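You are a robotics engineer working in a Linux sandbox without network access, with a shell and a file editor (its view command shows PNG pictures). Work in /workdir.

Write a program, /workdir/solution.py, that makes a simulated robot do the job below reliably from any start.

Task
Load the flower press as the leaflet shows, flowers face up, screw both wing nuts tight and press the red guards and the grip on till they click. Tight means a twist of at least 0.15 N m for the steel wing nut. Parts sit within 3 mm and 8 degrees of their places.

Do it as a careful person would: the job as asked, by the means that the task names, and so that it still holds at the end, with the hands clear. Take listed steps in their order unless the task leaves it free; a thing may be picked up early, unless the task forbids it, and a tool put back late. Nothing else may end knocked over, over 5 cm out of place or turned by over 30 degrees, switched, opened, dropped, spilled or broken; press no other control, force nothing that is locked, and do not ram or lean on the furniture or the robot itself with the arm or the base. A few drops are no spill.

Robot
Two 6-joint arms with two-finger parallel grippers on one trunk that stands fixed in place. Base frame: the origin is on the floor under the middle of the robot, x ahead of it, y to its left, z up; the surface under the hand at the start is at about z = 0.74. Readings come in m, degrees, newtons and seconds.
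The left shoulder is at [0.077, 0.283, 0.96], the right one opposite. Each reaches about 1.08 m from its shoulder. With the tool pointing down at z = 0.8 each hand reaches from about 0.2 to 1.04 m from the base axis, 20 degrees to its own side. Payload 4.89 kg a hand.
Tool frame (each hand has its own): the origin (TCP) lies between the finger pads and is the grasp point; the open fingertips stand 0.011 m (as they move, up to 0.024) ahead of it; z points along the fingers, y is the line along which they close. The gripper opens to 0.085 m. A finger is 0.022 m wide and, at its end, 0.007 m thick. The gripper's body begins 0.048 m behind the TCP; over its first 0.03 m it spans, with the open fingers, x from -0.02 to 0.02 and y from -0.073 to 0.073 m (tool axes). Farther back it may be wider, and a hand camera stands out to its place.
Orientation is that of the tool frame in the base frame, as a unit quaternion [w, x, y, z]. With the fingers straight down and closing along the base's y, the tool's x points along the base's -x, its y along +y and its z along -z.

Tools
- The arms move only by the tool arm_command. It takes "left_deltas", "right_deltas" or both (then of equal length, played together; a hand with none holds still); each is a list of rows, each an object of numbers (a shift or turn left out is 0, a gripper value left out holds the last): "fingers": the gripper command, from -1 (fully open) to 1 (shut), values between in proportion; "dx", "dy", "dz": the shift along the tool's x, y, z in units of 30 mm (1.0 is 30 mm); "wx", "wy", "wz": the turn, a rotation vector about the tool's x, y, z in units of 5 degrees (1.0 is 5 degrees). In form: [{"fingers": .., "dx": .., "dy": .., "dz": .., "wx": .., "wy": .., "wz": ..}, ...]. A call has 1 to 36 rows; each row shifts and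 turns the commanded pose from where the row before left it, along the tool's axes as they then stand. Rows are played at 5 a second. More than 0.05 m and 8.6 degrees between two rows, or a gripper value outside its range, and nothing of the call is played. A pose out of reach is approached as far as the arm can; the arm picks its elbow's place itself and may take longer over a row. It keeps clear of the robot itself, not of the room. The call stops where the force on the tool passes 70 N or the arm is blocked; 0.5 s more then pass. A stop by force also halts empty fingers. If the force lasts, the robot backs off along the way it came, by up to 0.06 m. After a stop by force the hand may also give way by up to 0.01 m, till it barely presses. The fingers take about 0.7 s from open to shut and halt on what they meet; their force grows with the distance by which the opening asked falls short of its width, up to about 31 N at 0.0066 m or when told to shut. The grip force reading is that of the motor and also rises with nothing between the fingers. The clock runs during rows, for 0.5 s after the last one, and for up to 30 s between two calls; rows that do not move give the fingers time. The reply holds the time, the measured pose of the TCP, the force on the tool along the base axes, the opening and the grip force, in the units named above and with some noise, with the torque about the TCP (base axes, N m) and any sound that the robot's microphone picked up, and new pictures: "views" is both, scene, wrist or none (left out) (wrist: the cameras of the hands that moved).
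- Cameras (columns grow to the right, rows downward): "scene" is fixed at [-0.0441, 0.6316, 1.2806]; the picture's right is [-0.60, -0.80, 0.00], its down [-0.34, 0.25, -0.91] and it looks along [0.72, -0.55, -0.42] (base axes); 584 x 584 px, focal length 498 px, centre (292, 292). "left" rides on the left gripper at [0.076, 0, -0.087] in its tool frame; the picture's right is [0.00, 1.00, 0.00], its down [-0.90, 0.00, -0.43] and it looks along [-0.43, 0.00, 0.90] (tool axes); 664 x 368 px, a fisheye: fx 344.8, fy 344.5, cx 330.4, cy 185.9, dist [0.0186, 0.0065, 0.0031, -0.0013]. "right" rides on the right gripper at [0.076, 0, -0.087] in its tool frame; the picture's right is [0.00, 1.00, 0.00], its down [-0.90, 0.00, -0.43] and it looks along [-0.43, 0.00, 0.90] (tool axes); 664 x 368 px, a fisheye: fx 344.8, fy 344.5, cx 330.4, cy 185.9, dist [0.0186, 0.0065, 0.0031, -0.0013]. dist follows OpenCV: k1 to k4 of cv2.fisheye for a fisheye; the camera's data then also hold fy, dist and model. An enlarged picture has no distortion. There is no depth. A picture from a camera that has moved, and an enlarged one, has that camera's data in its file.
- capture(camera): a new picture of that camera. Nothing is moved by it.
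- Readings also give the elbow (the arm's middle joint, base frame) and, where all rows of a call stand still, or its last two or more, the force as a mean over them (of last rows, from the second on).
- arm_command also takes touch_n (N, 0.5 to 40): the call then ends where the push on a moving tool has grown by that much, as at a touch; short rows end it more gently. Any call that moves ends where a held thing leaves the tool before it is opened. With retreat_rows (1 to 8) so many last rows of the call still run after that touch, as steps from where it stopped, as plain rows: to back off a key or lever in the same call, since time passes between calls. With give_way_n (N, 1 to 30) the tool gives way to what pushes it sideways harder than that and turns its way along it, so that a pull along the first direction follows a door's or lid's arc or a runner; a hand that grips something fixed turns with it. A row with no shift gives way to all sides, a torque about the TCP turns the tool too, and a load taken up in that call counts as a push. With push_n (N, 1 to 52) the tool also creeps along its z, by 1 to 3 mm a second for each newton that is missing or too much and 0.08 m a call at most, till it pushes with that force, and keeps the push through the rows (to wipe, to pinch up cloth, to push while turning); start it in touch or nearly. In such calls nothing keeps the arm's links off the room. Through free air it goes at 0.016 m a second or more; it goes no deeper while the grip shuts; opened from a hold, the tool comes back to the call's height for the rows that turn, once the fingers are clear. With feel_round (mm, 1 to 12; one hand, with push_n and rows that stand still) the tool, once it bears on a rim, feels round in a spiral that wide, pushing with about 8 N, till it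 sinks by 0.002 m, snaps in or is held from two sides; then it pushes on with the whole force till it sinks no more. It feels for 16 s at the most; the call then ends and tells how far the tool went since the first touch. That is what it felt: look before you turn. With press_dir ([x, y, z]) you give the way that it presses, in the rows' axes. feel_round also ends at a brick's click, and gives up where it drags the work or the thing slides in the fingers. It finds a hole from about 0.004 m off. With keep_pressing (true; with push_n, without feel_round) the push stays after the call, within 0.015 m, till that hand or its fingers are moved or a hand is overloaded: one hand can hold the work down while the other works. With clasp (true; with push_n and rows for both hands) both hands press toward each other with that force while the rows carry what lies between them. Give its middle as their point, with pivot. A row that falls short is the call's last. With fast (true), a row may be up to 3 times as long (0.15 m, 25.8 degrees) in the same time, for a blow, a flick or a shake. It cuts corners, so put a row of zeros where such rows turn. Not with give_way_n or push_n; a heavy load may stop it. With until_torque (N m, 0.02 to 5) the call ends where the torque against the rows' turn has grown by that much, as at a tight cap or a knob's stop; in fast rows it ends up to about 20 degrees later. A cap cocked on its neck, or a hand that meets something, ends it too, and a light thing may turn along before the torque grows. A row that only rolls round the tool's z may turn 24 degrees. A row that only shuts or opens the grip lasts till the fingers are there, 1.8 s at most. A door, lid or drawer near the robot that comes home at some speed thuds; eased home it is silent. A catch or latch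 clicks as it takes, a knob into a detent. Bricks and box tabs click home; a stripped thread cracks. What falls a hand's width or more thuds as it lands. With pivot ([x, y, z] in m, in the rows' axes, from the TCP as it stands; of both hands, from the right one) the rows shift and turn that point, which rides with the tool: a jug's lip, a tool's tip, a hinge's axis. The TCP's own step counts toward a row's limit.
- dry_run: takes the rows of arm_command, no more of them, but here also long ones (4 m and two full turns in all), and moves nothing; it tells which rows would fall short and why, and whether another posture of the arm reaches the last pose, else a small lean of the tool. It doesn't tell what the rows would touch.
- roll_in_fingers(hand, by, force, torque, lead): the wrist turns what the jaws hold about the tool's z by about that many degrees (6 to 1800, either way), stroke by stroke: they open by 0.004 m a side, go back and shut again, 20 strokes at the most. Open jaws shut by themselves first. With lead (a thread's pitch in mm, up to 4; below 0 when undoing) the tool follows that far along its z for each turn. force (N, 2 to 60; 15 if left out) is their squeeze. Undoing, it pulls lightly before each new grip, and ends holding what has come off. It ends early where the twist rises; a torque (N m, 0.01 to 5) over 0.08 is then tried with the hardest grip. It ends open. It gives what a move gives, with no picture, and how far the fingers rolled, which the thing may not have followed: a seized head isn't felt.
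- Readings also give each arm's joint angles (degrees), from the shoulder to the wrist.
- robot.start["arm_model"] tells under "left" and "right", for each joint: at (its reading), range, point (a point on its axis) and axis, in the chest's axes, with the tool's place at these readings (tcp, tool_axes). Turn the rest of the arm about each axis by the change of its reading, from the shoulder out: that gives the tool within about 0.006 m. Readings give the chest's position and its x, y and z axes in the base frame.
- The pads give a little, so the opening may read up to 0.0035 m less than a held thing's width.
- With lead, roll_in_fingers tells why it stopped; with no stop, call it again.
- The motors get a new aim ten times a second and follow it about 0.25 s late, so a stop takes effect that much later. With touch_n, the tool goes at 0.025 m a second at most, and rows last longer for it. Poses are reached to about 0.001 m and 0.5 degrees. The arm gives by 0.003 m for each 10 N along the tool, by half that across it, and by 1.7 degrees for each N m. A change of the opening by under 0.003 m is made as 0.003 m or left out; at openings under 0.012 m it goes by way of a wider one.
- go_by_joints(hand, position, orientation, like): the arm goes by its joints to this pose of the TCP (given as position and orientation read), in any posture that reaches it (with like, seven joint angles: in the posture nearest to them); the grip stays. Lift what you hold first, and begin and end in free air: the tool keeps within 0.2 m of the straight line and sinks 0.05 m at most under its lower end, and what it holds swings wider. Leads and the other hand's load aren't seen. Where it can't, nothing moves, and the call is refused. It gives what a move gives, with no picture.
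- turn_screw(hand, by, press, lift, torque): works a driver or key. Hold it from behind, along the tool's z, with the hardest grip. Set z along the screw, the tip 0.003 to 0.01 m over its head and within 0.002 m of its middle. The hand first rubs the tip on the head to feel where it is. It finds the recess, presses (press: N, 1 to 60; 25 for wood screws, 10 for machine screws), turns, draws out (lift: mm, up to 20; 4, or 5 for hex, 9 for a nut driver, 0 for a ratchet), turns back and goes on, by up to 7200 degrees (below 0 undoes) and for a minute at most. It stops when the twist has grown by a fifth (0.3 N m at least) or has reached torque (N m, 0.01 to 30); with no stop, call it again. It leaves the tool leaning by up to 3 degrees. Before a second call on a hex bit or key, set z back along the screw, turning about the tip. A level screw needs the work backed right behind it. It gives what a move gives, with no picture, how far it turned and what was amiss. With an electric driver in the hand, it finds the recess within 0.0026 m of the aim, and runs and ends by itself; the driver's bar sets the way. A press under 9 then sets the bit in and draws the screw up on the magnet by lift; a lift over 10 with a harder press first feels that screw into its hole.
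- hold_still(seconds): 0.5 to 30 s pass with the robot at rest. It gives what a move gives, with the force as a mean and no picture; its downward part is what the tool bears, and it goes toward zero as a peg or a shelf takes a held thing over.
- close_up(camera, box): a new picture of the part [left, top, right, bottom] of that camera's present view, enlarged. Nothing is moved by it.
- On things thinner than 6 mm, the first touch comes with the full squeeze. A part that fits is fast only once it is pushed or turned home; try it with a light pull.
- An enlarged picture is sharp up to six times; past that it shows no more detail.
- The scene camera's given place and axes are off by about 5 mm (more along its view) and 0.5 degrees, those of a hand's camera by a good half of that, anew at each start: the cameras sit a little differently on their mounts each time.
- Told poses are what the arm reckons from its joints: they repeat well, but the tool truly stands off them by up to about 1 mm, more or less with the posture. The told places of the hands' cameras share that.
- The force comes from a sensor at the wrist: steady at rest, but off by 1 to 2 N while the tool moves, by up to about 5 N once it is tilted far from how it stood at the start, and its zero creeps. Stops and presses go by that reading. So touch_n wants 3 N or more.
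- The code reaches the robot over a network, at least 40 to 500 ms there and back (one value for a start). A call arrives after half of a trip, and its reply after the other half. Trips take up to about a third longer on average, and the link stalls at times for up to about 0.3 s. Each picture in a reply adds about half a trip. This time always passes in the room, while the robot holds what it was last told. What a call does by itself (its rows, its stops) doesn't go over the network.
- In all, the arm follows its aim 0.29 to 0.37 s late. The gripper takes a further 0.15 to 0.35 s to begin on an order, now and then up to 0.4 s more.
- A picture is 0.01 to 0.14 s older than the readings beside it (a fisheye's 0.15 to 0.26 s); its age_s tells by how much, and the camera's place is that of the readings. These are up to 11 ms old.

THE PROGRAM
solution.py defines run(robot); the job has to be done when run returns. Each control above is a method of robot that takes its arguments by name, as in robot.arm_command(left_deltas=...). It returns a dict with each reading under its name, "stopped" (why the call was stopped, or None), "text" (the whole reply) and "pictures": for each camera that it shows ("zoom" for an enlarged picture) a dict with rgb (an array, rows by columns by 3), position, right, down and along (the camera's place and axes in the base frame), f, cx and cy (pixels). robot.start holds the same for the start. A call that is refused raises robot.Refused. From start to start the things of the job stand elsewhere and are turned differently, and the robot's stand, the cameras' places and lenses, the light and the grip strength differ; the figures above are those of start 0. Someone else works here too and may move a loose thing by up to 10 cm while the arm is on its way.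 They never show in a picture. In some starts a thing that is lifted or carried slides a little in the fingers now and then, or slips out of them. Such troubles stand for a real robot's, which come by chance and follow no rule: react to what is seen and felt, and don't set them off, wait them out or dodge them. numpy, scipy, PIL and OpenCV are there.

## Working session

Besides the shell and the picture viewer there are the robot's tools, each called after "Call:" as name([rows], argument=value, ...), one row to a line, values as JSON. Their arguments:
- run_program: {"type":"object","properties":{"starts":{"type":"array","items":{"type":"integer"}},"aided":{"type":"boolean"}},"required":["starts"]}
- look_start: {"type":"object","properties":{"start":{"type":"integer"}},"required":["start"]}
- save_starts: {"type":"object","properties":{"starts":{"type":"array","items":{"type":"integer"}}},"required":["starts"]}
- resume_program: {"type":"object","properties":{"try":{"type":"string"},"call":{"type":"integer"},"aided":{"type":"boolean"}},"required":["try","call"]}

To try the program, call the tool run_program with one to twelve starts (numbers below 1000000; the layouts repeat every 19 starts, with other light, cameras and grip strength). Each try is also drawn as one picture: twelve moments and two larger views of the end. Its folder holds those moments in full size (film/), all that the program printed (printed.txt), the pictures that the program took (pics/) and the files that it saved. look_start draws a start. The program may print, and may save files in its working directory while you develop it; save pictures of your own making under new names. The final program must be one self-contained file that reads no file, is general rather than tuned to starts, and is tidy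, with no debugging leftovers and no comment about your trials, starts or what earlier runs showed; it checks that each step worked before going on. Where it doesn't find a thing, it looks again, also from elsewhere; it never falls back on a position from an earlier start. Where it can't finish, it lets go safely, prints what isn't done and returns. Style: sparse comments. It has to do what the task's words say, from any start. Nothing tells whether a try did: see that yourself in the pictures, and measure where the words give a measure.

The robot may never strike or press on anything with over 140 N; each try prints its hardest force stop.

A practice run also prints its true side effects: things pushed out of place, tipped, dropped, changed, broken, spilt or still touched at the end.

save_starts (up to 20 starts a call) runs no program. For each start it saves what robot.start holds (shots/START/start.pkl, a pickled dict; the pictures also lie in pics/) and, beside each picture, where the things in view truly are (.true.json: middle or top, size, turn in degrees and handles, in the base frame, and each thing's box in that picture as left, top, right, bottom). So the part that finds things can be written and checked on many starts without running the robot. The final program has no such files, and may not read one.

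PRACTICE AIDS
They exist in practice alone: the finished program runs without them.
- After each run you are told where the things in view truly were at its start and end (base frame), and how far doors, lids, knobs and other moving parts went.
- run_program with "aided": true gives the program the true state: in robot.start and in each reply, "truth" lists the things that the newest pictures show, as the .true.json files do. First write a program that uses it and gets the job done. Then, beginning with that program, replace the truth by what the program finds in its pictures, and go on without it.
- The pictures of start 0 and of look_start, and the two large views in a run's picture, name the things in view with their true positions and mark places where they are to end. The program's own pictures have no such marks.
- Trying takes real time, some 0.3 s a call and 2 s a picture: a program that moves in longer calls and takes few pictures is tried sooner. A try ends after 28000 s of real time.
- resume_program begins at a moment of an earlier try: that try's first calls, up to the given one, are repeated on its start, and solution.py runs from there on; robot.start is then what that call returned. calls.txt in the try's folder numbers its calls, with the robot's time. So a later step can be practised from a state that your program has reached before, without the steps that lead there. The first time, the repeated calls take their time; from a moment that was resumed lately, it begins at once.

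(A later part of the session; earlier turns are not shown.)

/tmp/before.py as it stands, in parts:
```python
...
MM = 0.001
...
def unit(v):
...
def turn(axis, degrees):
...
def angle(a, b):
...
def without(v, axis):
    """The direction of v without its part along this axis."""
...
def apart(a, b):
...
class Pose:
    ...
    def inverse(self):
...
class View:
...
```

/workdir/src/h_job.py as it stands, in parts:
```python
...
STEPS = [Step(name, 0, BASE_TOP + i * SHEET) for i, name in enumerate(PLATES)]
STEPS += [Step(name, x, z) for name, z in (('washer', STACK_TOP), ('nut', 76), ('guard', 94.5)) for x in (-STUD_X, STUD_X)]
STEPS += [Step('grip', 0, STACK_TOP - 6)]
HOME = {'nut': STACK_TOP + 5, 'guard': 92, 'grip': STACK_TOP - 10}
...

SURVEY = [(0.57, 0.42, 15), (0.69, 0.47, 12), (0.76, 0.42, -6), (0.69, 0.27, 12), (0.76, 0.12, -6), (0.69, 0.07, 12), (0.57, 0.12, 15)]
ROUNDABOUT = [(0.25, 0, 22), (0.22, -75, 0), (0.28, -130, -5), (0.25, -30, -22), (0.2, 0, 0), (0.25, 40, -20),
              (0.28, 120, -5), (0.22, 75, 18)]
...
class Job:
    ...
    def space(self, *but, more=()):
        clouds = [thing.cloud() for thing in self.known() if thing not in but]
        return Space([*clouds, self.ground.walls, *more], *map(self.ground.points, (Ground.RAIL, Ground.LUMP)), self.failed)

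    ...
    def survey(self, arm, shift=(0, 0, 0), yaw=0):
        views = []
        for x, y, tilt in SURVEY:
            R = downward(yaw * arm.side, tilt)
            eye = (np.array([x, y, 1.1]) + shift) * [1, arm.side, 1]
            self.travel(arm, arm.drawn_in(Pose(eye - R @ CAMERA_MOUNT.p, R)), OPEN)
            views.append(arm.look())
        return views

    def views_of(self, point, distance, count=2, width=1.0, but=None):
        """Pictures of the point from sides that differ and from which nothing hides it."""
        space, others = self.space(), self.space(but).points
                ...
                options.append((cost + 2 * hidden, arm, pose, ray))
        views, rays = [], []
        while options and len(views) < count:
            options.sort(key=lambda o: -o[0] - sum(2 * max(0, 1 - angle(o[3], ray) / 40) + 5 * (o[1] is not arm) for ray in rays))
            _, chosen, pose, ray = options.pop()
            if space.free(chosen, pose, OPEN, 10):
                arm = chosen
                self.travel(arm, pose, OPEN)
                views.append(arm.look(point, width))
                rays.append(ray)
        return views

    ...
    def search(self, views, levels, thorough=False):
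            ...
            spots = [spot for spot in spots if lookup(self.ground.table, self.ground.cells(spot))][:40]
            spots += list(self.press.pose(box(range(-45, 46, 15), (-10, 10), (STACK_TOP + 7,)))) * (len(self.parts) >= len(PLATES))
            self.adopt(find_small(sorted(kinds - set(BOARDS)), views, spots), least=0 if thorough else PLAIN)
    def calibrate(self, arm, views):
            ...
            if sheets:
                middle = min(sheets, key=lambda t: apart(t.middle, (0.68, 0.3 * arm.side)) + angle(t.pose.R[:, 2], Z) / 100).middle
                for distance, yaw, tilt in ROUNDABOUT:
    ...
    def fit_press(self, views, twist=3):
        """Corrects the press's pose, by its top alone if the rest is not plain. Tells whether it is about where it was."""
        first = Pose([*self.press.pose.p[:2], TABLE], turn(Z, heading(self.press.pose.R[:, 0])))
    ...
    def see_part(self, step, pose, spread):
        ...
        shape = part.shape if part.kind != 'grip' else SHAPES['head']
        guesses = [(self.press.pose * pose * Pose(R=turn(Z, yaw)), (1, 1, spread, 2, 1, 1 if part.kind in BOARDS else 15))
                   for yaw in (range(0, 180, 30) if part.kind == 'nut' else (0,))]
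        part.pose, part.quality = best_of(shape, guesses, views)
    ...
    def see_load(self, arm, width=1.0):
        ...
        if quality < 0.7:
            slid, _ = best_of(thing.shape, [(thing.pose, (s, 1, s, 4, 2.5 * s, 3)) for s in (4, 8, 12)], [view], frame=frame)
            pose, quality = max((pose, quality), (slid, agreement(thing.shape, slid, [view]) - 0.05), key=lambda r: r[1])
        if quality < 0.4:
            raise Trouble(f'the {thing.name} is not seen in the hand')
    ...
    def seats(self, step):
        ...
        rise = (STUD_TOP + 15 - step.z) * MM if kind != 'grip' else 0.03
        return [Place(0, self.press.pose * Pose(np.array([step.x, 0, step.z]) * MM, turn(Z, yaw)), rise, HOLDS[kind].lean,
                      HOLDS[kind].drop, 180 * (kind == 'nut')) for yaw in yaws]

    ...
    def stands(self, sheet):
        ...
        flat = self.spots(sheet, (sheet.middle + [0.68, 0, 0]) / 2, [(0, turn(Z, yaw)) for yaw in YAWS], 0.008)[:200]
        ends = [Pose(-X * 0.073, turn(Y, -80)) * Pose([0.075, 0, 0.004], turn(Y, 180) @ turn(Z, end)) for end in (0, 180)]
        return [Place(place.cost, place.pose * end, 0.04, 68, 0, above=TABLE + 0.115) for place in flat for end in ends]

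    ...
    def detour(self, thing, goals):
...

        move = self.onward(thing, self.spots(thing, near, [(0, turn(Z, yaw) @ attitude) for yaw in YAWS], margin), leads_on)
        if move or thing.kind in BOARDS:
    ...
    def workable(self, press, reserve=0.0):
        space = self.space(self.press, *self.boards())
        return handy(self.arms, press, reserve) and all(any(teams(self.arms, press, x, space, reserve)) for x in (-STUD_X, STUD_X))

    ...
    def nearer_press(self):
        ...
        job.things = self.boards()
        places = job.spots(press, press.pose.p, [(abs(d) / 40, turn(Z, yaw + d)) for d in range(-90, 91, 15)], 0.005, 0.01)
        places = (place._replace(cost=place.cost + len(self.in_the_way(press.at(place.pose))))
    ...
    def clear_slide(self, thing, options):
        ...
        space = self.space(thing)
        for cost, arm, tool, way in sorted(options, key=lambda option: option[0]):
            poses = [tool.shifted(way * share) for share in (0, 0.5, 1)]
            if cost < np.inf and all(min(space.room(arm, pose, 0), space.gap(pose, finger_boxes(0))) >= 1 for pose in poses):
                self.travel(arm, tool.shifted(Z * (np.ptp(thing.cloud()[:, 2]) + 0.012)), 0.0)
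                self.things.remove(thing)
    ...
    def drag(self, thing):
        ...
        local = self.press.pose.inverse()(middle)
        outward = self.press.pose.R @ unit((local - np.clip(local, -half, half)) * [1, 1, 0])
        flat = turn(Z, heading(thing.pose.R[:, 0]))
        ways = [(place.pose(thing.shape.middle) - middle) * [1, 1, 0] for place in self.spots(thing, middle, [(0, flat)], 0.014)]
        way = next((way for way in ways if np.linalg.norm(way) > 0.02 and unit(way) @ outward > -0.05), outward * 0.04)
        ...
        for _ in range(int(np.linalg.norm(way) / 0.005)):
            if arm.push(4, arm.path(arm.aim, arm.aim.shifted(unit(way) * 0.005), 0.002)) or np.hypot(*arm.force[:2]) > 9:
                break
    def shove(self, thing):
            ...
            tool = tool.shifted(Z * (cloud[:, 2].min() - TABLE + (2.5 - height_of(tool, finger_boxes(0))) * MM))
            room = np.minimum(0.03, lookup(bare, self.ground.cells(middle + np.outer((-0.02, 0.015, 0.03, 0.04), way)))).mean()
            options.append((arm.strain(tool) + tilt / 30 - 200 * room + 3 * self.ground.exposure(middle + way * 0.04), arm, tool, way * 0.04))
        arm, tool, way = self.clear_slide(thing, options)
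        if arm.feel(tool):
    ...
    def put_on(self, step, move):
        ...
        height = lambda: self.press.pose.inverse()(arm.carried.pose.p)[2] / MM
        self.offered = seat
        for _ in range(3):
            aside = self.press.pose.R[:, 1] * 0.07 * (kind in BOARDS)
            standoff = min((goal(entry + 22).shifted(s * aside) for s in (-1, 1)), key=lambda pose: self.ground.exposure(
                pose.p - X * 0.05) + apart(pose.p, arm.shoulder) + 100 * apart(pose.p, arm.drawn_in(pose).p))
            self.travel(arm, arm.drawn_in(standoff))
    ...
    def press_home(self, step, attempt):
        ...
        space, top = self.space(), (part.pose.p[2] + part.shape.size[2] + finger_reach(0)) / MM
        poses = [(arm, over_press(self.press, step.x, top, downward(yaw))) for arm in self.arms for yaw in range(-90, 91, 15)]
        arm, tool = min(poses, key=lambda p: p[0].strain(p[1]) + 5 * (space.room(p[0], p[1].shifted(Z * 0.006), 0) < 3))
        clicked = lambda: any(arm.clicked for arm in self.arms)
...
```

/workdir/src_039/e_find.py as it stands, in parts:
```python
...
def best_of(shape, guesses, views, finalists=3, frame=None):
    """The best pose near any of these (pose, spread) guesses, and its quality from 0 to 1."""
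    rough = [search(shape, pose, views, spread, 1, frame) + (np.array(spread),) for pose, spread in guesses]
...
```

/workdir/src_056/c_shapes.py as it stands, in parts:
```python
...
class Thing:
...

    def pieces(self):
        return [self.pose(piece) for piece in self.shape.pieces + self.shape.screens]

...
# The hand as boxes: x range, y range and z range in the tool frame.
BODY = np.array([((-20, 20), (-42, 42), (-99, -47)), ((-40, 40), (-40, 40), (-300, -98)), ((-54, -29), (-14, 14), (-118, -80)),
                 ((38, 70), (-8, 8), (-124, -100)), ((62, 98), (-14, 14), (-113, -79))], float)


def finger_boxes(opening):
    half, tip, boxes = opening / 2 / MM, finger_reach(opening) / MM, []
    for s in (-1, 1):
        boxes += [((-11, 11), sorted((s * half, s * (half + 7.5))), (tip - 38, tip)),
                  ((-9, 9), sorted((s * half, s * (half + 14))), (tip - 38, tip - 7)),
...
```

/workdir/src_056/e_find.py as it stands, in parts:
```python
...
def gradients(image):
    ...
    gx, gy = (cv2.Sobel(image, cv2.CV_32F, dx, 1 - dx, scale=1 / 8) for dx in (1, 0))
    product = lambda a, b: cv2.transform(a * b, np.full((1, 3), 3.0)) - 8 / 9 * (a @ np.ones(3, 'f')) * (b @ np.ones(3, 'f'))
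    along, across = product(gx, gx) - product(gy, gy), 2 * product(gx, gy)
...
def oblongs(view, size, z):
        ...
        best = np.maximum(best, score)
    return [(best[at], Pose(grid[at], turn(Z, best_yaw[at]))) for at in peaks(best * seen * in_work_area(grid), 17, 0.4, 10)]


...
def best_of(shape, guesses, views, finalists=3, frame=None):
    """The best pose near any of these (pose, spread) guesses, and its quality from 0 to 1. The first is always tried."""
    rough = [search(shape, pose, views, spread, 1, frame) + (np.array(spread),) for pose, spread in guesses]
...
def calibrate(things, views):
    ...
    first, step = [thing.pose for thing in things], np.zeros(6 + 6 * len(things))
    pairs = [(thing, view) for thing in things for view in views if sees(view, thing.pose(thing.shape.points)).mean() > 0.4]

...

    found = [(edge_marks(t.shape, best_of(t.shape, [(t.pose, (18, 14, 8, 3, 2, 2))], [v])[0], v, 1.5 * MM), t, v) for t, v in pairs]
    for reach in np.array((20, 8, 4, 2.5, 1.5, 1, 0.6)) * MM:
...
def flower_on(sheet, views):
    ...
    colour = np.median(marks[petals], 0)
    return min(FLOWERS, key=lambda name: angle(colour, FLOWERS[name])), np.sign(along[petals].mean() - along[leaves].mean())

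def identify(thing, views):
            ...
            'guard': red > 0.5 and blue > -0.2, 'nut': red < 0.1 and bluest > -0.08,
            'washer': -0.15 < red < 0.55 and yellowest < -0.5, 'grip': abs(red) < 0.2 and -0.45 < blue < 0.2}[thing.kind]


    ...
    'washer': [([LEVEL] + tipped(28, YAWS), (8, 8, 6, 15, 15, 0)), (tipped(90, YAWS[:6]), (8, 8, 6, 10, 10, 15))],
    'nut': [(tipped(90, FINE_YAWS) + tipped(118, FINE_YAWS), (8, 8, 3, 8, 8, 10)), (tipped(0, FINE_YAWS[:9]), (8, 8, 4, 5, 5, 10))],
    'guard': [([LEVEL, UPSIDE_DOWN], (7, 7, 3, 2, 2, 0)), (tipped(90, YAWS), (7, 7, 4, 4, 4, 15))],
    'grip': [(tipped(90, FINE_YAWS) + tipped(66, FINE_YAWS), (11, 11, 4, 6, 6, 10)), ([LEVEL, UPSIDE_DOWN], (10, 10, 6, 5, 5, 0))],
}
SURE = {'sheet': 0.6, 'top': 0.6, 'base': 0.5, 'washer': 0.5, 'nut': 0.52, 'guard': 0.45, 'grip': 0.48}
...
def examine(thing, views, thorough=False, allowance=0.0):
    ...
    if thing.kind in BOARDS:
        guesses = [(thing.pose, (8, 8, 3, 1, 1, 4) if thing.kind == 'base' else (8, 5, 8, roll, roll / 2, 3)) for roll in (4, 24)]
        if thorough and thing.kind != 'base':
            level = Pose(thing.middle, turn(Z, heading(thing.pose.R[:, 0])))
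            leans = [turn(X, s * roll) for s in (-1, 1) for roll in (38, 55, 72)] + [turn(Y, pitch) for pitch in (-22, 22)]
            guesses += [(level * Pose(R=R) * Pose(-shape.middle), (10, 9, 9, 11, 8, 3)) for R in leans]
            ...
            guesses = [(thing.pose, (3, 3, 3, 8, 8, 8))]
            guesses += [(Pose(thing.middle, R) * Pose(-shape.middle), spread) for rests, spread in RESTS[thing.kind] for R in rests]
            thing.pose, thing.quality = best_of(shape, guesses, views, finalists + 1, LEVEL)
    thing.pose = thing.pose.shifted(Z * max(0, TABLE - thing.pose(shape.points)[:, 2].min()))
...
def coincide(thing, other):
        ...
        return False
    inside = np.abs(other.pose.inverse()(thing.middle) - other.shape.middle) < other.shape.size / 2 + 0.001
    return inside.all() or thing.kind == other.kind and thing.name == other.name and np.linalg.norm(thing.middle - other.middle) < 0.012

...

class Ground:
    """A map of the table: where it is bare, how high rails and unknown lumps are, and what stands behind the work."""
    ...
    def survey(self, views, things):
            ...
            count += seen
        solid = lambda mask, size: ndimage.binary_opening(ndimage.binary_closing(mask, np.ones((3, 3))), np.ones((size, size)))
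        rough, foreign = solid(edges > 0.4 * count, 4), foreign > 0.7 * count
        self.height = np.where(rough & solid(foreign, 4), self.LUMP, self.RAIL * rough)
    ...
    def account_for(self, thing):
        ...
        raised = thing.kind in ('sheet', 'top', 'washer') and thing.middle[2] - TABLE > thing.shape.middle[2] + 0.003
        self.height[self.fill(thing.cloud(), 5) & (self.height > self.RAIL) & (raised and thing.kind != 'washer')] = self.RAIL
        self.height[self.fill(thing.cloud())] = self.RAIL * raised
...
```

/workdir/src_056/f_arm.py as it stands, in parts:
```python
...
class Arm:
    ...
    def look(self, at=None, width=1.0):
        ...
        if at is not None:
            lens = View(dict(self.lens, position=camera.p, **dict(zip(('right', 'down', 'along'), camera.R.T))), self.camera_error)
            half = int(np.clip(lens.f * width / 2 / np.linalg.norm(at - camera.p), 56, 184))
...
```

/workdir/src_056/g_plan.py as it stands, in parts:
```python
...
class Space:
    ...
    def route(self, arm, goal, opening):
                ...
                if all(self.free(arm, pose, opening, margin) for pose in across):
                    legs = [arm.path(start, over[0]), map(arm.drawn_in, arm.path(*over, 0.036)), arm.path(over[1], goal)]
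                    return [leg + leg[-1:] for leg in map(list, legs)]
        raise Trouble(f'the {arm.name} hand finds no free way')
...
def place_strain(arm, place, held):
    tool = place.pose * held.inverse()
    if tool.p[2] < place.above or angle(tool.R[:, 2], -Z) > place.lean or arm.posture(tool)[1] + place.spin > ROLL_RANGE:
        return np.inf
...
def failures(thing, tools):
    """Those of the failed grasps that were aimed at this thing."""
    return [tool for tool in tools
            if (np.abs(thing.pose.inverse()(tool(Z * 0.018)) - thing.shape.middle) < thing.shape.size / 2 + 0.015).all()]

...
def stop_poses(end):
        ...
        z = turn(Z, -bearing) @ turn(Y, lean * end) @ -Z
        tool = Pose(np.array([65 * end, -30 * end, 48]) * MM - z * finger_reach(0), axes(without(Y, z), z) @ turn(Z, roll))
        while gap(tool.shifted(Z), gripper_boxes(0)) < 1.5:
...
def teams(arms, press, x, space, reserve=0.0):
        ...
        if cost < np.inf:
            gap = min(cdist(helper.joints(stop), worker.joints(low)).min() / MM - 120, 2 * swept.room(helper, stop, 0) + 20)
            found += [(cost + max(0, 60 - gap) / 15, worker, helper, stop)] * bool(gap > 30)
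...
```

```bash
cd /workdir; python3 - <<'E'
exec(open('dev/sub.py').read())
between('src/c_shapes.py',"BODY = np.array(","\n\n\ndef finger_boxes",'''BODY = np.array([((-20, 20), (-42, 42), (-99, -47)), ((-40, 40), (-40, 40), (-300, -98)),
                 ((-54, -29), (-14, 14), (-118, -80)), ((38, 70), (-8, 8), (-124, -100)),
                 ((62, 98), (-14, 14), (-113, -79))], float)''')
sub('src/e_find.py',[
("    product = lambda a, b: cv2.transform(a * b, np.full((1, 3), 3.0)) - 8 / 9 * (a @ np.ones(3, 'f')) * (b @ np.ones(3, 'f'))",
 "    ones = np.ones(3, np.float32)\n    product = lambda a, b: cv2.transform(a * b, np.full((1, 3), 3.0)) - 8 / 9 * (a @ ones) * (b @ ones)"),
("    return [(best[at], Pose(grid[at], turn(Z, best_yaw[at]))) for at in peaks(best * seen * in_work_area(grid), 17, 0.4, 10)]",
 "    return [(best[at], Pose(grid[at], turn(Z, best_yaw[at])))\n            for at in peaks(best * seen * in_work_area(grid), 17, 0.4, 10)]"),
('"""The best pose near any of these (pose, spread) guesses, and its quality from 0 to 1. The first is always tried."""',
 '"""The best pose near any of these (pose, spread) guesses, and its quality from 0 to 1."""'),
("    pairs = [(thing, view) for thing in things for view in views if sees(view, thing.pose(thing.shape.points)).mean() > 0.4]",
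 "    pairs = [(t, v) for t in things for v in views if sees(v, t.pose(t.shape.points)).mean() > 0.4]"),
("    found = [(edge_marks(t.shape, best_of(t.shape, [(t.pose, (18, 14, 8, 3, 2, 2))], [v])[0], v, 1.5 * MM), t, v) for t, v in pairs]",
 "    seen_at = lambda thing, view: best_of(thing.shape, [(thing.pose, (18, 14, 8, 3, 2, 2))], [view])[0]\n    found = [(edge_marks(t.shape, seen_at(t, v), v, 1.5 * MM), t, v) for t, v in pairs]"),
("    return min(FLOWERS, key=lambda name: angle(colour, FLOWERS[name])), np.sign(along[petals].mean() - along[leaves].mean())",
 "    name = min(FLOWERS, key=lambda name: angle(colour, FLOWERS[name]))\n    return name, np.sign(along[petals].mean() - along[leaves].mean())"),
("and yellowest < -0.5, 'grip': abs(red)","and yellowest < -0.5,\n            'grip': abs(red)"),
("(8, 8, 3, 8, 8, 10)), (tipped(0,","(8, 8, 3, 8, 8, 10)),\n            (tipped(0,"),
("(11, 11, 4, 6, 6, 10)), ([LEVEL,","(11, 11, 4, 6, 6, 10)),\n             ([LEVEL,"),
("(8, 5, 8, roll, roll / 2, 3)) for roll in (4, 24)]","(8, 5, 8, roll, roll / 2, 3))\n                   for roll in (4, 24)]"),
("            leans = [turn(X, s * roll) for s in (-1, 1) for roll in (38, 55, 72)] + [turn(Y, pitch) for pitch in (-22, 22)]",
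 "            leans = [turn(X, s * roll) for s in (-1, 1) for roll in (38, 55, 72)] + [turn(Y, -22), turn(Y, 22)]"),
("Pose(-shape.middle), spread) for rests, spread in","Pose(-shape.middle), spread)\n                        for rests, spread in"),
("    return inside.all() or thing.kind == other.kind and thing.name == other.name and np.linalg.norm(thing.middle - other.middle) < 0.012",
 "    return inside.all() or thing.name == other.name and np.linalg.norm(thing.middle - other.middle) < 0.012"),
("        solid = lambda mask, size: ndimage.binary_opening(ndimage.binary_closing(mask, np.ones((3, 3))), np.ones((size, size)))\n",""),
("class Ground:","def solid(mask, size):\n    return ndimage.binary_opening(ndimage.binary_closing(mask, np.ones((3, 3))), np.ones((size, size)))\n\n\nclass Ground:"),
("        self.height[self.fill(thing.cloud(), 5) & (self.height > self.RAIL) & (raised and thing.kind != 'washer')] = self.RAIL",
 "        if raised and thing.kind != 'washer':\n            self.height[self.fill(thing.cloud(), 5) & (self.height > self.RAIL)] = self.RAIL"),
])
sub('src/f_arm.py',[("            lens = View(dict(self.lens, position=camera.p, **dict(zip(('right', 'down', 'along'), camera.R.T))), self.camera_error)",
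"            right, down, along = camera.R.T\n            lens = View(dict(self.lens, position=camera.p, right=right, down=down, along=along), self.camera_error)")])
sub('src/g_plan.py',[
("map(arm.drawn_in, arm.path(*over, 0.036)), arm.path(over[1], goal)]","map(arm.drawn_in, arm.path(*over, 0.036)),\n                            arm.path(over[1], goal)]"),
("    if tool.p[2] < place.above or angle(tool.R[:, 2], -Z) > place.lean or arm.posture(tool)[1] + place.spin > ROLL_RANGE:",
 "    lean, roll = angle(tool.R[:, 2], -Z), arm.posture(tool)[1]\n    if tool.p[2] < place.above or lean > place.lean or roll + place.spin > ROLL_RANGE:"),
("    return [tool for tool in tools\n            if (np.abs(thing.pose.inverse()(tool(Z * 0.018)) - thing.shape.middle) < thing.shape.size / 2 + 0.015).all()]",
 "    return [tool for tool in tools if thing.contains(tool(Z * 0.018), 0.015)]"),
("        tool = Pose(np.array([65 * end, -30 * end, 48]) * MM - z * finger_reach(0), axes(without(Y, z), z) @ turn(Z, roll))",
 "        tips = np.array([65 * end, -30 * end, 48]) * MM\n        tool = Pose(tips - z * finger_reach(0), axes(without(Y, z), z) @ turn(Z, roll))"),
("            gap = min(cdist(helper.joints(stop), worker.joints(low)).min() / MM - 120, 2 * swept.room(helper, stop, 0) + 20)",
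 "            wrists = cdist(helper.joints(stop), worker.joints(low)).min() / MM - 120\n            gap = min(wrists, 2 * swept.room(helper, stop, 0) + 20)"),
])
sub('src/e_find.py',[("    inside = np.abs(other.pose.inverse()(thing.middle) - other.shape.middle) < other.shape.size / 2 + 0.001\n    return inside.all() or thing.name == other.name and np.linalg.norm(thing.middle - other.middle) < 0.012",
"    same = thing.name == other.name and np.linalg.norm(thing.middle - other.middle) < 0.012\n    return same or other.contains(thing.middle, 0.001)")])
sub('src/c_shapes.py',[("    def pieces(self):\n","    def contains(self, point, margin):\n        return (np.abs(self.pose.inverse()(point) - self.shape.middle) < self.shape.size / 2 + margin).all()\n\n    def pieces(self):\n")])
sub('src/h_job.py',[
("('guard', 94.5)) for x in (-STUD_X, STUD_X)]","('guard', 94.5))\n          for x in (-STUD_X, STUD_X)]"),
("(0.76, 0.12, -6), (0.69, 0.07, 12),","(0.76, 0.12, -6),\n          (0.69, 0.07, 12),"),
("        return Space([*clouds, self.ground.walls, *more], *map(self.ground.points, (Ground.RAIL, Ground.LUMP)), self.failed)",
 "        rails, unknown = map(self.ground.points, (Ground.RAIL, Ground.LUMP))\n        return Space([*clouds, self.ground.walls, *more], rails, unknown, self.failed)"),
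("""        views, rays = [], []
        while options and len(views) < count:
            options.sort(key=lambda o: -o[0] - sum(2 * max(0, 1 - angle(o[3], ray) / 40) + 5 * (o[1] is not arm) for ray in rays))
            _, chosen, pose, ray = options.pop()
            if space.free(chosen, pose, OPEN, 10):
                arm = chosen
                self.travel(arm, pose, OPEN)
                views.append(arm.look(point, width))
                rays.append(ray)
""","""        views = []
        while options and len(views) < count:
            options.sort(key=lambda option: -option[0])
            _, arm, pose, ray = options.pop()
            if space.free(arm, pose, OPEN, 10):
                self.travel(arm, pose, OPEN)
                views.append(arm.look(point, width))
                options = [(cost + 2 * max(0, 1 - angle(way, ray) / 40) + 5 * (hand is not arm), hand, pose, way)
                           for cost, hand, pose, way in options]
"""),
("            spots += list(self.press.pose(box(range(-45, 46, 15), (-10, 10), (STACK_TOP + 7,)))) * (len(self.parts) >= len(PLATES))",
 "            if len(self.parts) >= len(PLATES):\n                spots += list(self.press.pose(box(range(-45, 46, 15), (-10, 10), (STACK_TOP + 7,))))"),
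("                middle = min(sheets, key=lambda t: apart(t.middle, (0.68, 0.3 * arm.side)) + angle(t.pose.R[:, 2], Z) / 100).middle",
 "                unhandy = lambda sheet: apart(sheet.middle, (0.68, 0.3 * arm.side)) + angle(sheet.pose.R[:, 2], Z) / 100\n                middle = min(sheets, key=unhandy).middle"),
('"""Corrects the press\'s pose, by its top alone if the rest is not plain. Tells whether it is about where it was."""',
 '"""Corrects the press\'s pose, if need be by its top alone. Tells whether it is about where it was."""'),
("        guesses = [(self.press.pose * pose * Pose(R=turn(Z, yaw)), (1, 1, spread, 2, 1, 1 if part.kind in BOARDS else 15))\n",
 "        freedom = (1, 1, spread, 2, 1, 1 if part.kind in BOARDS else 15)\n        guesses = [(self.press.pose * pose * Pose(R=turn(Z, yaw)), freedom)\n"),
("""            slid, _ = best_of(thing.shape, [(thing.pose, (s, 1, s, 4, 2.5 * s, 3)) for s in (4, 8, 12)], [view], frame=frame)
            pose, quality = max((pose, quality), (slid, agreement(thing.shape, slid, [view]) - 0.05), key=lambda r: r[1])
""","""            guesses = [(thing.pose, (s, 1, s, 4, 2.5 * s, 3)) for s in (4, 8, 12)]
            slid, _ = best_of(thing.shape, guesses, [view], frame=frame)
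            if (share := agreement(thing.shape, slid, [view]) - 0.05) > quality:
                pose, quality = slid, share
"""),
("rise, HOLDS[kind].lean,\n                      HOLDS[kind].drop,","rise,\n                      HOLDS[kind].lean, HOLDS[kind].drop,"),
("turn(Y, 180) @ turn(Z, end)) for end in (0, 180)]","turn(Y, 180) @ turn(Z, end))\n                for end in (0, 180)]"),
("        move = self.onward(thing, self.spots(thing, near, [(0, turn(Z, yaw) @ attitude) for yaw in YAWS], margin), leads_on)",
 "        places = self.spots(thing, near, [(0, turn(Z, yaw) @ attitude) for yaw in YAWS], margin)\n        move = self.onward(thing, places, leads_on)"),
("        return handy(self.arms, press, reserve) and all(any(teams(self.arms, press, x, space, reserve)) for x in (-STUD_X, STUD_X))",
 "        return (handy(self.arms, press, reserve) and\n                all(any(teams(self.arms, press, x, space, reserve)) for x in (-STUD_X, STUD_X)))"),
("        places = job.spots(press, press.pose.p, [(abs(d) / 40, turn(Z, yaw + d)) for d in range(-90, 91, 15)], 0.005, 0.01)",
 "        rests = [(abs(d) / 40, turn(Z, yaw + d)) for d in range(-90, 91, 15)]\n        places = job.spots(press, press.pose.p, rests, 0.005, 0.01)"),
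("""        for cost, arm, tool, way in sorted(options, key=lambda option: option[0]):
            poses = [tool.shifted(way * share) for share in (0, 0.5, 1)]
            if cost < np.inf and all(min(space.room(arm, pose, 0), space.gap(pose, finger_boxes(0))) >= 1 for pose in poses):
""","""        clear = lambda arm, pose: min(space.room(arm, pose, 0), space.gap(pose, finger_boxes(0))) >= 1
        for cost, arm, tool, way in sorted(options, key=lambda option: option[0]):
            if cost < np.inf and all(clear(arm, tool.shifted(way * share)) for share in (0, 0.5, 1)):
"""),
("* [1, 1, 0] for place in self.spots(thing, middle, [(0, flat)], 0.014)]","* [1, 1, 0]\n                for place in self.spots(thing, middle, [(0, flat)], 0.014)]"),
("            if arm.push(4, arm.path(arm.aim, arm.aim.shifted(unit(way) * 0.005), 0.002)) or np.hypot(*arm.force[:2]) > 9:",
 "            stopped = arm.push(4, arm.path(arm.aim, arm.aim.shifted(unit(way) * 0.005), 0.002))\n            if stopped or np.hypot(*arm.force[:2]) > 9:"),
("""            room = np.minimum(0.03, lookup(bare, self.ground.cells(middle + np.outer((-0.02, 0.015, 0.03, 0.04), way)))).mean()
            options.append((arm.strain(tool) + tilt / 30 - 200 * room + 3 * self.ground.exposure(middle + way * 0.04), arm, tool, way * 0.04))
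""","""            track = middle + np.outer((-0.02, 0.015, 0.03, 0.04), way)
            room = np.minimum(0.03, lookup(bare, self.ground.cells(track))).mean()
            cost = arm.strain(tool) + tilt / 30 - 200 * room + 3 * self.ground.exposure(track[-1])
            options.append((cost, arm, tool, way * 0.04))
"""),
("""        self.offered = seat
""","""        awkward = lambda pose: (self.ground.exposure(pose.p - X * 0.05) + apart(pose.p, arm.shoulder) +
                                100 * apart(pose.p, arm.drawn_in(pose).p))
        self.offered = seat
"""),
("""key=lambda pose: self.ground.exposure(
                pose.p - X * 0.05) + apart(pose.p, arm.shoulder) + 100 * apart(pose.p, arm.drawn_in(pose).p))""","key=awkward)"),
("downward(yaw))) for arm in self.arms for yaw in range(-90, 91, 15)]","downward(yaw)))\n                 for arm in self.arms for yaw in range(-90, 91, 15)]"),
])
E
./mk.sh final; awk 'length>120{print FILENAME":"FNR": "$0}' src/*.py | cut -c5-; grep -n "solid\b" src/*.py | cut -c1-140
```

```text
src/d_fit.py:63:        ends, solid = np.cumsum(length), i < len(solids)
src/d_fit.py:64:        along = np.arange(0, ends[-1], max(1.5, spacing if solid else spacing / 3))
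src/d_fit.py:71:        for other in screens + [polygon for j, (_, polygon) in enumerate(solids) if solid and j != i]:
src/e_find.py:321:def solid(mask, size):
src/e_find.py:351:        rough, foreign = solid(edges > 0.4 * count, 4), foreign > 0.7 * count
src/e_find.py:352:        self.height = np.where(rough & solid(foreign, 4), self.LUMP, self.RAIL * rough)
src/e_find.py:358:        cloud, foreign = np.vstack([thing.cloud() for thing in things]), solid(foreign, 11)
```

```bash
cd /workdir; sed -i 's/def solid(mask/def patched(mask/; s/solid(edges >/patched(edges >/; s/solid(foreign/patched(foreign/g' src/e_find.py; python3 - <<'E'
exec(open('dev/sub.py').read())
sub('src/e_find.py',[("def patched(mask, size):\n",'def patched(mask, size):\n    """The mask without pinholes, and without specks under this size."""\n')])
E
./mk.sh; cat > dev/t30.py <<'E'
exec(open('/workdir/dev/lib.py').read())
for s in (3,17):
    j=setup(s); print(s,j.workable(j.press),j.nearer_press() is not None)
    for st in STEPS[:3]+STEPS[-8::2]:
        T=[t for t in j.things if t.name==st.name]
        if T:
            t=j.choose(T,st); m=j.plan(t,j.seats(st)); print('  ',st.name,desc(m,t), desc(None if m else j.detour(t,j.seats(st)),t))
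    j.travel=lambda *a,**k:None
    for a in j.arms: a.look=lambda *k,a=a:a.name; a.feel=lambda *k:True; a.move=lambda *k:None; a.push=lambda *k:False
    print(j.views_of(j.press.middle,.24,4,but=j.press), len(j.stands([t for t in j.things if t.kind=='sheet'][0])))
    for f,k in((j.shove,'guard'),(j.drag,'sheet')):
        t=[t for t in j.things if t.kind==k][0]; j.failed=[t.pose]; print(len(failures(t,j.failed))); f(t); print(k,j.lost-t.middle)
E
OMP_NUM_THREADS=1 python3 dev/t30.py
```

```text
3 True True
   divider l1.2/0>0 None
   pink r1.0/0>0 None
   divider l0.7/0>0 None
   top l0.8/0>0 None
   washer l0.2/0>0 None
   nut None l2.8/35>43
   guard l0.0/0>0 None
['left', 'left', 'left', 'left'] 386
1
guard [ 0.039 -0.01   0.   ]
1
sheet [-0.002 -0.04   0.   ]
17 False True
   divider r2.8/20>20 None
   pink r1.8/10>10 None
   divider r2.3/20>20 None
   top r1.3/15>20 None
   washer l1.3/10>10 None
   nut None r1.3/0>0
   guard r0.9/20>20 None
['right', 'right', 'right', 'right'] 400
1
guard [ 0.028 -0.028  0.   ]
1
sheet [-0.   -0.04  0.  ]
```

Call:
run_program(starts=[85,87,90,95,96,102], aided=true)

```text
start 85: the program ran to its end; ended at 1960 s after 800 calls; force stops 0; side effects: none; picture: runs/058_start85/film.png
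truly, at the start (base frame, m): flower press base middle [0.825, 0.106, 0.79], turned -66.0 degrees; corrugated divider middle [0.78, 0.238, 0.752], turned 2.0 degrees; flower blotter middle [0.784, -0.261, 0.752], turned 2.0 degrees; corrugated divider middle [0.777, 0.305, 0.752], turned 3.0 degrees; flower blotter middle [0.768, -0.11, 0.752], turned 2.0 degrees; corrugated divider middle [0.78, 0.386, 0.752], turned 0.0 degrees; flower blotter middle [0.861, -0.184, 0.749], turned 9.0 degrees; corrugated divider middle [0.782, 0.465, 0.752], turned 3.0 degrees; flower blotter middle [0.858, -0.355, 0.749], turned 27.0 degrees; corrugated divider middle [0.788, 0.553, 0.752], turned 2.0 degrees; flower press top middle [0.808, -0.039, 0.756], turned -179.0 degrees; thick washer middle [0.649, 0.374, 0.742], turned -117.0 degrees; thick washer middle [0.649, 0.526, 0.75], turned -93.0 degrees; steel wing nut middle [0.639, 0.168, 0.747], turned 3.0 degrees; steel wing nut middle [0.691, 0.037, 0.747], turned -64.0 degrees; stud guard middle [0.62, 0.221, 0.748], turned -15.0 degrees
truly, at the end (base frame, m): flower press base middle [0.805, 0.098, 0.79], turned -85.0 degrees; corrugated divider middle [0.806, 0.097, 0.766], turned -85.0 degrees; flower blotter middle [0.806, 0.099, 0.762], turned 96.0 degrees; corrugated divider middle [0.804, 0.098, 0.774], turned -85.0 degrees; flower blotter middle [0.804, 0.098, 0.77], turned 95.0 degrees; corrugated divider middle [0.805, 0.1, 0.758], turned -85.0 degrees; flower blotter middle [0.805, 0.097, 0.778], turned 95.0 degrees; corrugated divider middle [0.806, 0.098, 0.782], turned -85.0 degrees; flower blotter middle [0.805, 0.098, 0.786], turned 95.0 degrees; corrugated divider middle [0.806, 0.098, 0.79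], turned -85.0 degrees; flower press top middle [0.804, 0.098, 0.798], turned 96.0 degrees; thick washer middle [0.811, 0.037, 0.806], turned -156.0 degrees; thick washer middle [0.799, 0.159, 0.806], turned -166.0 degrees; steel wing nut middle [0.8, 0.159, 0.817], turned 55.0 degrees; steel wing nut middle [0.811, 0.038, 0.817], turned 74.0 degrees; stud guard middle [0.811, 0.038, 0.84], turned -29.0 degrees
Trying again: the press is not where it was.
END t=1960 calls=800 pics=201 real=3073 mem=317 left=0 snaps=3

start 87: the program ran to its end; ended at 1920 s after 826 calls; force stops 0; side effects: none; picture: runs/058_start87/film.png
truly, at the start (base frame, m): flower press base middle [0.749, -0.022, 0.79], turned 18.0 degrees; corrugated divider middle [0.75, 0.087, 0.752], turned -2.0 degrees; flower blotter middle [0.726, -0.402, 0.752], turned -3.0 degrees; corrugated divider middle [0.723, 0.173, 0.752], turned 2.0 degrees; flower blotter middle [0.715, -0.258, 0.752], turned 10.0 degrees; corrugated divider middle [0.796, 0.241, 0.75], turned -1.0 degrees; flower blotter middle [0.744, -0.335, 0.752], turned -2.0 degrees; corrugated divider middle [0.715, 0.309, 0.752], turned 0.0 degrees; flower blotter middle [0.704, -0.532, 0.747], turned -6.0 degrees; corrugated divider middle [0.794, 0.395, 0.75], turned -15.0 degrees; flower press top middle [0.591, 0.099, 0.746], turned 82.0 degrees; thick washer middle [0.595, 0.29, 0.75], turned -90.0 degrees; thick washer middle [0.591, 0.392, 0.747], turned -74.0 degrees; steel wing nut middle [0.593, -0.147, 0.747], turned -38.0 degrees; steel wing nut middle [0.757, -0.11, 0.747], turned 14.0 degrees; stud guard middle [0.65, -0.136, 0.748], turned 175.0 degrees
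truly, at the end (base frame, m): flower press base middle [0.752, -0.017, 0.79], turned 9.0 degrees; corrugated divider middle [0.752, -0.017, 0.758], turned 8.0 degrees; flower blotter middle [0.751, -0.016, 0.762], turned 9.0 degrees; corrugated divider middle [0.752, -0.017, 0.766], turned 8.0 degrees; flower blotter middle [0.753, -0.017, 0.77], turned 9.0 degrees; corrugated divider middle [0.753, -0.017, 0.774], turned 9.0 degrees; flower blotter middle [0.751, -0.017, 0.778], turned 9.0 degrees; corrugated divider middle [0.753, -0.017, 0.782], turned 8.0 degrees; flower blotter middle [0.753, -0.017, 0.786], turned 8.0 degrees; corrugated divider middle [0.752, -0.018, 0.79], turned 9.0 degrees; flower press top middle [0.751, -0.017, 0.798], turned -171.0 degrees; thick washer middle [0.693, -0.027, 0.806], turned -122.0 degrees; thick washer middle [0.812, -0.007, 0.806], turned -178.0 degrees; steel wing nut middle [0.812, -0.008, 0.817], turned 88.0 degrees; steel wing nut middle [0.692, -0.026, 0.817], turned -69.0 degrees; stud guard middle [0.692, -0.026, 0.84], turned 175.0 degrees
Trying again: something is in the way of the fingers at the divider.
Trying again: the purple slipped out.
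Trying again: something is in the way of the fingers at the purple.
Trying again: something is in the way of the fingers at the purple.
Trying again: something is in the way of the fingers at the divider.
END t=1920 calls=826 pics=209 real=3072 mem=319 left=0 snaps=3

start 90: the program ran to its end; ended at 2017 s after 849 calls; force stops 0; side effects: none; picture: runs/058_start90/film.png
truly, at the start (base frame, m): flower press base middle [0.777, -0.021, 0.79], turned 176.0 degrees; corrugated divider middle [0.739, 0.077, 0.752], turned -2.0 degrees; flower blotter middle [0.73, -0.403, 0.752], turned -2.0 degrees; corrugated divider middle [0.73, 0.161, 0.752], turned 0.0 degrees; flower blotter middle [0.729, -0.269, 0.752], turned 0.0 degrees; corrugated divider middle [0.704, 0.225, 0.752], turned 0.0 degrees; flower blotter middle [0.722, -0.338, 0.752], turned 1.0 degrees; corrugated divider middle [0.653, 0.293, 0.751], turned -3.0 degrees; flower blotter middle [0.71, -0.502, 0.752], turned 2.0 degrees; corrugated divider middle [0.75, 0.394, 0.752], turned -15.0 degrees; flower press top middle [0.819, -0.181, 0.753], turned -15.0 degrees; thick washer middle [0.593, 0.196, 0.742], turned -80.0 degrees; thick washer middle [0.596, 0.37, 0.75], turned -95.0 degrees; steel wing nut middle [0.581, -0.528, 0.747], turned 53.0 degrees; steel wing nut middle [0.57, -0.468, 0.747], turned 2.0 degrees; stud guard middle [0.868, 0.174, 0.748], turned 22.0 degrees
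truly, at the end (base frame, m): flower press base middle [0.782, -0.018, 0.79], turned 171.0 degrees; corrugated divider middle [0.782, -0.017, 0.758], turned -9.0 degrees; flower blotter middle [0.783, -0.017, 0.762], turned -10.0 degrees; corrugated divider middle [0.782, -0.017, 0.782], turned -9.0 degrees; flower blotter middle [0.782, -0.018, 0.77], turned -9.0 degrees; corrugated divider middle [0.783, -0.018, 0.774], turned -10.0 degrees; flower blotter middle [0.782, -0.018, 0.778], turned -9.0 degrees; corrugated divider middle [0.782, -0.018, 0.766], turned -10.0 degrees; flower blotter middle [0.782, -0.018, 0.786], turned -9.0 degrees; corrugated divider middle [0.782, -0.018, 0.79], turned -10.0 degrees; flower press top middle [0.782, -0.018, 0.798], turned -9.0 degrees; thick washer middle [0.843, -0.027, 0.806], turned -76.0 degrees; thick washer middle [0.722, -0.009, 0.806], turned 157.0 degrees; steel wing nut middle [0.722, -0.008, 0.817], turned -94.0 degrees; steel wing nut middle [0.842, -0.028, 0.817], turned -75.0 degrees; stud guard middle [0.722, -0.008, 0.84], turned 10.0 degrees
Trying again: something is in the way of the fingers at the pink.
Trying again: the fingers did not close on the nut.
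Trying again: the press is not where it was.
END t=2017 calls=849 pics=224 real=3239 mem=444 left=0 snaps=3

start 95: the program ran to its end; ended at 1859 s after 745 calls; force stops 0; side effects: none; picture: runs/058_start95/film.png
truly, at the start (base frame, m): flower press base middle [0.792, 0.044, 0.79], turned -125.0 degrees; corrugated divider middle [0.743, 0.188, 0.752], turned 4.0 degrees; flower blotter middle [0.744, -0.309, 0.752], turned -2.0 degrees; corrugated divider middle [0.727, 0.267, 0.752], turned -2.0 degrees; flower blotter middle [0.73, -0.165, 0.752], turned -3.0 degrees; corrugated divider middle [0.809, 0.341, 0.749], turned 4.0 degrees; flower blotter middle [0.747, -0.246, 0.752], turned 0.0 degrees; corrugated divider middle [0.729, 0.41, 0.752], turned -2.0 degrees; flower blotter middle [0.75, -0.398, 0.752], turned 7.0 degrees; corrugated divider middle [0.725, 0.485, 0.752], turned -9.0 degrees; flower press top middle [0.749, -0.084, 0.756], turned 1.0 degrees; thick washer middle [0.59, 0.356, 0.749], turned -89.0 degrees; thick washer middle [0.595, 0.468, 0.75], turned -93.0 degrees; steel wing nut middle [0.61, 0.204, 0.747], turned -54.0 degrees; steel wing nut middle [0.634, 0.083, 0.747], turned 71.0 degrees; stud guard middle [0.595, 0.273, 0.748], turned 56.0 degrees
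truly, at the end (base frame, m): flower press base middle [0.792, 0.043, 0.79], turned -128.0 degrees; corrugated divider middle [0.793, 0.044, 0.758], turned 52.0 degrees; flower blotter middle [0.792, 0.043, 0.762], turned 52.0 degrees; corrugated divider middle [0.792, 0.044, 0.766], turned 52.0 degrees; flower blotter middle [0.793, 0.042, 0.77], turned 52.0 degrees; corrugated divider middle [0.792, 0.043, 0.774], turned 52.0 degrees; flower blotter middle [0.792, 0.043, 0.778], turned 52.0 degrees; corrugated divider middle [0.792, 0.044, 0.782], turned 52.0 degrees; flower blotter middle [0.793, 0.043, 0.786], turned 52.0 degrees; corrugated divider middle [0.792, 0.044, 0.79], turned 52.0 degrees; flower press top middle [0.792, 0.044, 0.798], turned 53.0 degrees; thick washer middle [0.829, 0.091, 0.806], turned -86.0 degrees; thick washer middle [0.756, -0.005, 0.806], turned 161.0 degrees; steel wing nut middle [0.83, 0.091, 0.817], turned 59.0 degrees; steel wing nut middle [0.755, -0.005, 0.818], turned -116.0 degrees; stud guard middle [0.755, -0.005, 0.84], turned 37.0 degrees
END t=1859 calls=745 pics=188 real=3053 mem=318 left=0 snaps=3

start 96: the program ran to its end; ended at 2239 s after 947 calls; force stops 0; side effects: none; picture: runs/058_start96/film.png
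truly, at the start (base frame, m): flower press base middle [0.796, 0.019, 0.79], turned -13.0 degrees; corrugated divider middle [0.797, 0.131, 0.752], turned -2.0 degrees; flower blotter middle [0.78, -0.36, 0.752], turned -3.0 degrees; corrugated divider middle [0.794, 0.22, 0.752], turned 0.0 degrees; flower blotter middle [0.766, -0.188, 0.752], turned -13.0 degrees; corrugated divider middle [0.766, 0.283, 0.752], turned 0.0 degrees; flower blotter middle [0.762, -0.279, 0.752], turned 2.0 degrees; corrugated divider middle [0.762, 0.359, 0.752], turned -3.0 degrees; flower blotter middle [0.779, -0.46, 0.752], turned 21.0 degrees; corrugated divider middle [0.8, 0.449, 0.752], turned -11.0 degrees; flower press top middle [0.879, -0.143, 0.752], turned -42.0 degrees; thick washer middle [0.629, 0.331, 0.747], turned -90.0 degrees; thick washer middle [0.643, 0.437, 0.749], turned -85.0 degrees; steel wing nut middle [0.647, -0.176, 0.747], turned 57.0 degrees; steel wing nut middle [0.647, -0.42, 0.747], turned -74.0 degrees; stud guard middle [0.766, -0.07, 0.748], turned -129.0 degrees
truly, at the end (base frame, m): flower press base middle [0.787, 0.032, 0.79], turned -20.0 degrees; corrugated divider middle [0.787, 0.032, 0.758], turned -20.0 degrees; flower blotter middle [0.786, 0.032, 0.762], turned -20.0 degrees; corrugated divider middle [0.787, 0.032, 0.782], turned -20.0 degrees; flower blotter middle [0.786, 0.033, 0.77], turned -19.0 degrees; corrugated divider middle [0.787, 0.032, 0.79], turned -19.0 degrees; flower blotter middle [0.788, 0.032, 0.778], turned -20.0 degrees; corrugated divider middle [0.787, 0.031, 0.766], turned -20.0 degrees; flower blotter middle [0.786, 0.032, 0.786], turned -20.0 degrees; corrugated divider middle [0.788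, 0.031, 0.774], turned -20.0 degrees; flower press top middle [0.787, 0.032, 0.798], turned -18.0 degrees; thick washer middle [0.729, 0.052, 0.806], turned -109.0 degrees; thick washer middle [0.844, 0.012, 0.806], turned 157.0 degrees; steel wing nut middle [0.844, 0.011, 0.817], turned -73.0 degrees; steel wing nut middle [0.729, 0.052, 0.817], turned 93.0 degrees; stud guard middle [0.844, 0.011, 0.84], turned -118.0 degrees
Trying again: something is in the way of the fingers at the divider.
Trying again: the fingers did not close on the divider.
Trying again: something is in the way of the fingers at the divider.
Trying again: the fingers did not close on the washer.
Trying again: something is in the way of the fingers at the washer.
Trying again: something is in the way of the fingers at the washer.
Trying again: something is in the way of the fingers at the washer.
Trying again: something is in the way of the fingers at the washer.
Trying again: the nut is not where it was.
Trying again: the nut slipped out.
END t=2239 calls=947 pics=257 real=3442 mem=318 left=0 snaps=3

start 102: the program ran to its end; ended at 2027 s after 829 calls; force stops 0; side effects: none; picture: runs/058_start102/film.png
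truly, at the start (base frame, m): flower press base middle [0.862, 0.042, 0.79], turned 3.0 degrees; corrugated divider middle [0.89, 0.15, 0.748], turned 21.0 degrees; flower blotter middle [0.83, -0.31, 0.752], turned -3.0 degrees; corrugated divider middle [0.827, 0.258, 0.752], turned -7.0 degrees; flower blotter middle [0.84, -0.163, 0.752], turned 2.0 degrees; corrugated divider middle [0.846, 0.343, 0.752], turned 0.0 degrees; flower blotter middle [0.83, -0.236, 0.752], turned 1.0 degrees; corrugated divider middle [0.805, 0.411, 0.752], turned -3.0 degrees; flower blotter middle [0.885, -0.427, 0.748], turned -9.0 degrees; corrugated divider middle [0.828, 0.524, 0.749], turned 24.0 degrees; flower press top middle [0.825, -0.05, 0.754], turned 10.0 degrees; thick washer middle [0.704, 0.312, 0.742], turned -85.0 degrees; thick washer middle [0.659, 0.488, 0.742], turned -87.0 degrees; steel wing nut middle [0.702, -0.375, 0.747], turned -119.0 degrees; steel wing nut middle [0.716, -0.22, 0.747], turned -148.0 degrees; stud guard middle [0.746, 0.11, 0.748], turned -54.0 degrees
truly, at the end (base frame, m): flower press base middle [0.823, 0.062, 0.79], turned 8.0 degrees; corrugated divider middle [0.823, 0.062, 0.79], turned 8.0 degrees; flower blotter middle [0.823, 0.061, 0.762], turned 8.0 degrees; corrugated divider middle [0.823, 0.062, 0.758], turned 8.0 degrees; flower blotter middle [0.823, 0.062, 0.77], turned 7.0 degrees; corrugated divider middle [0.824, 0.062, 0.774], turned 8.0 degrees; flower blotter middle [0.823, 0.061, 0.778], turned 8.0 degrees; corrugated divider middle [0.823, 0.061, 0.782], turned 8.0 degrees; flower blotter middle [0.823, 0.061, 0.786], turned 8.0 degrees; corrugated divider middle [0.824, 0.061, 0.766], turned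 8.0 degrees; flower press top middle [0.823, 0.063, 0.798], turned 8.0 degrees; thick washer middle [0.763, 0.053, 0.806], turned -114.0 degrees; thick washer middle [0.883, 0.07, 0.806], turned -122.0 degrees; steel wing nut middle [0.883, 0.07, 0.817], turned 52.0 degrees; steel wing nut middle [0.762, 0.053, 0.817], turned 103.0 degrees; stud guard middle [0.762, 0.053, 0.84], turned -31.0 degrees
Trying again: something is in the way of the fingers at the divider.
Trying again: the nut is not where it was.
END t=2027 calls=829 pics=211 real=2791 mem=320 left=0 snaps=3
```

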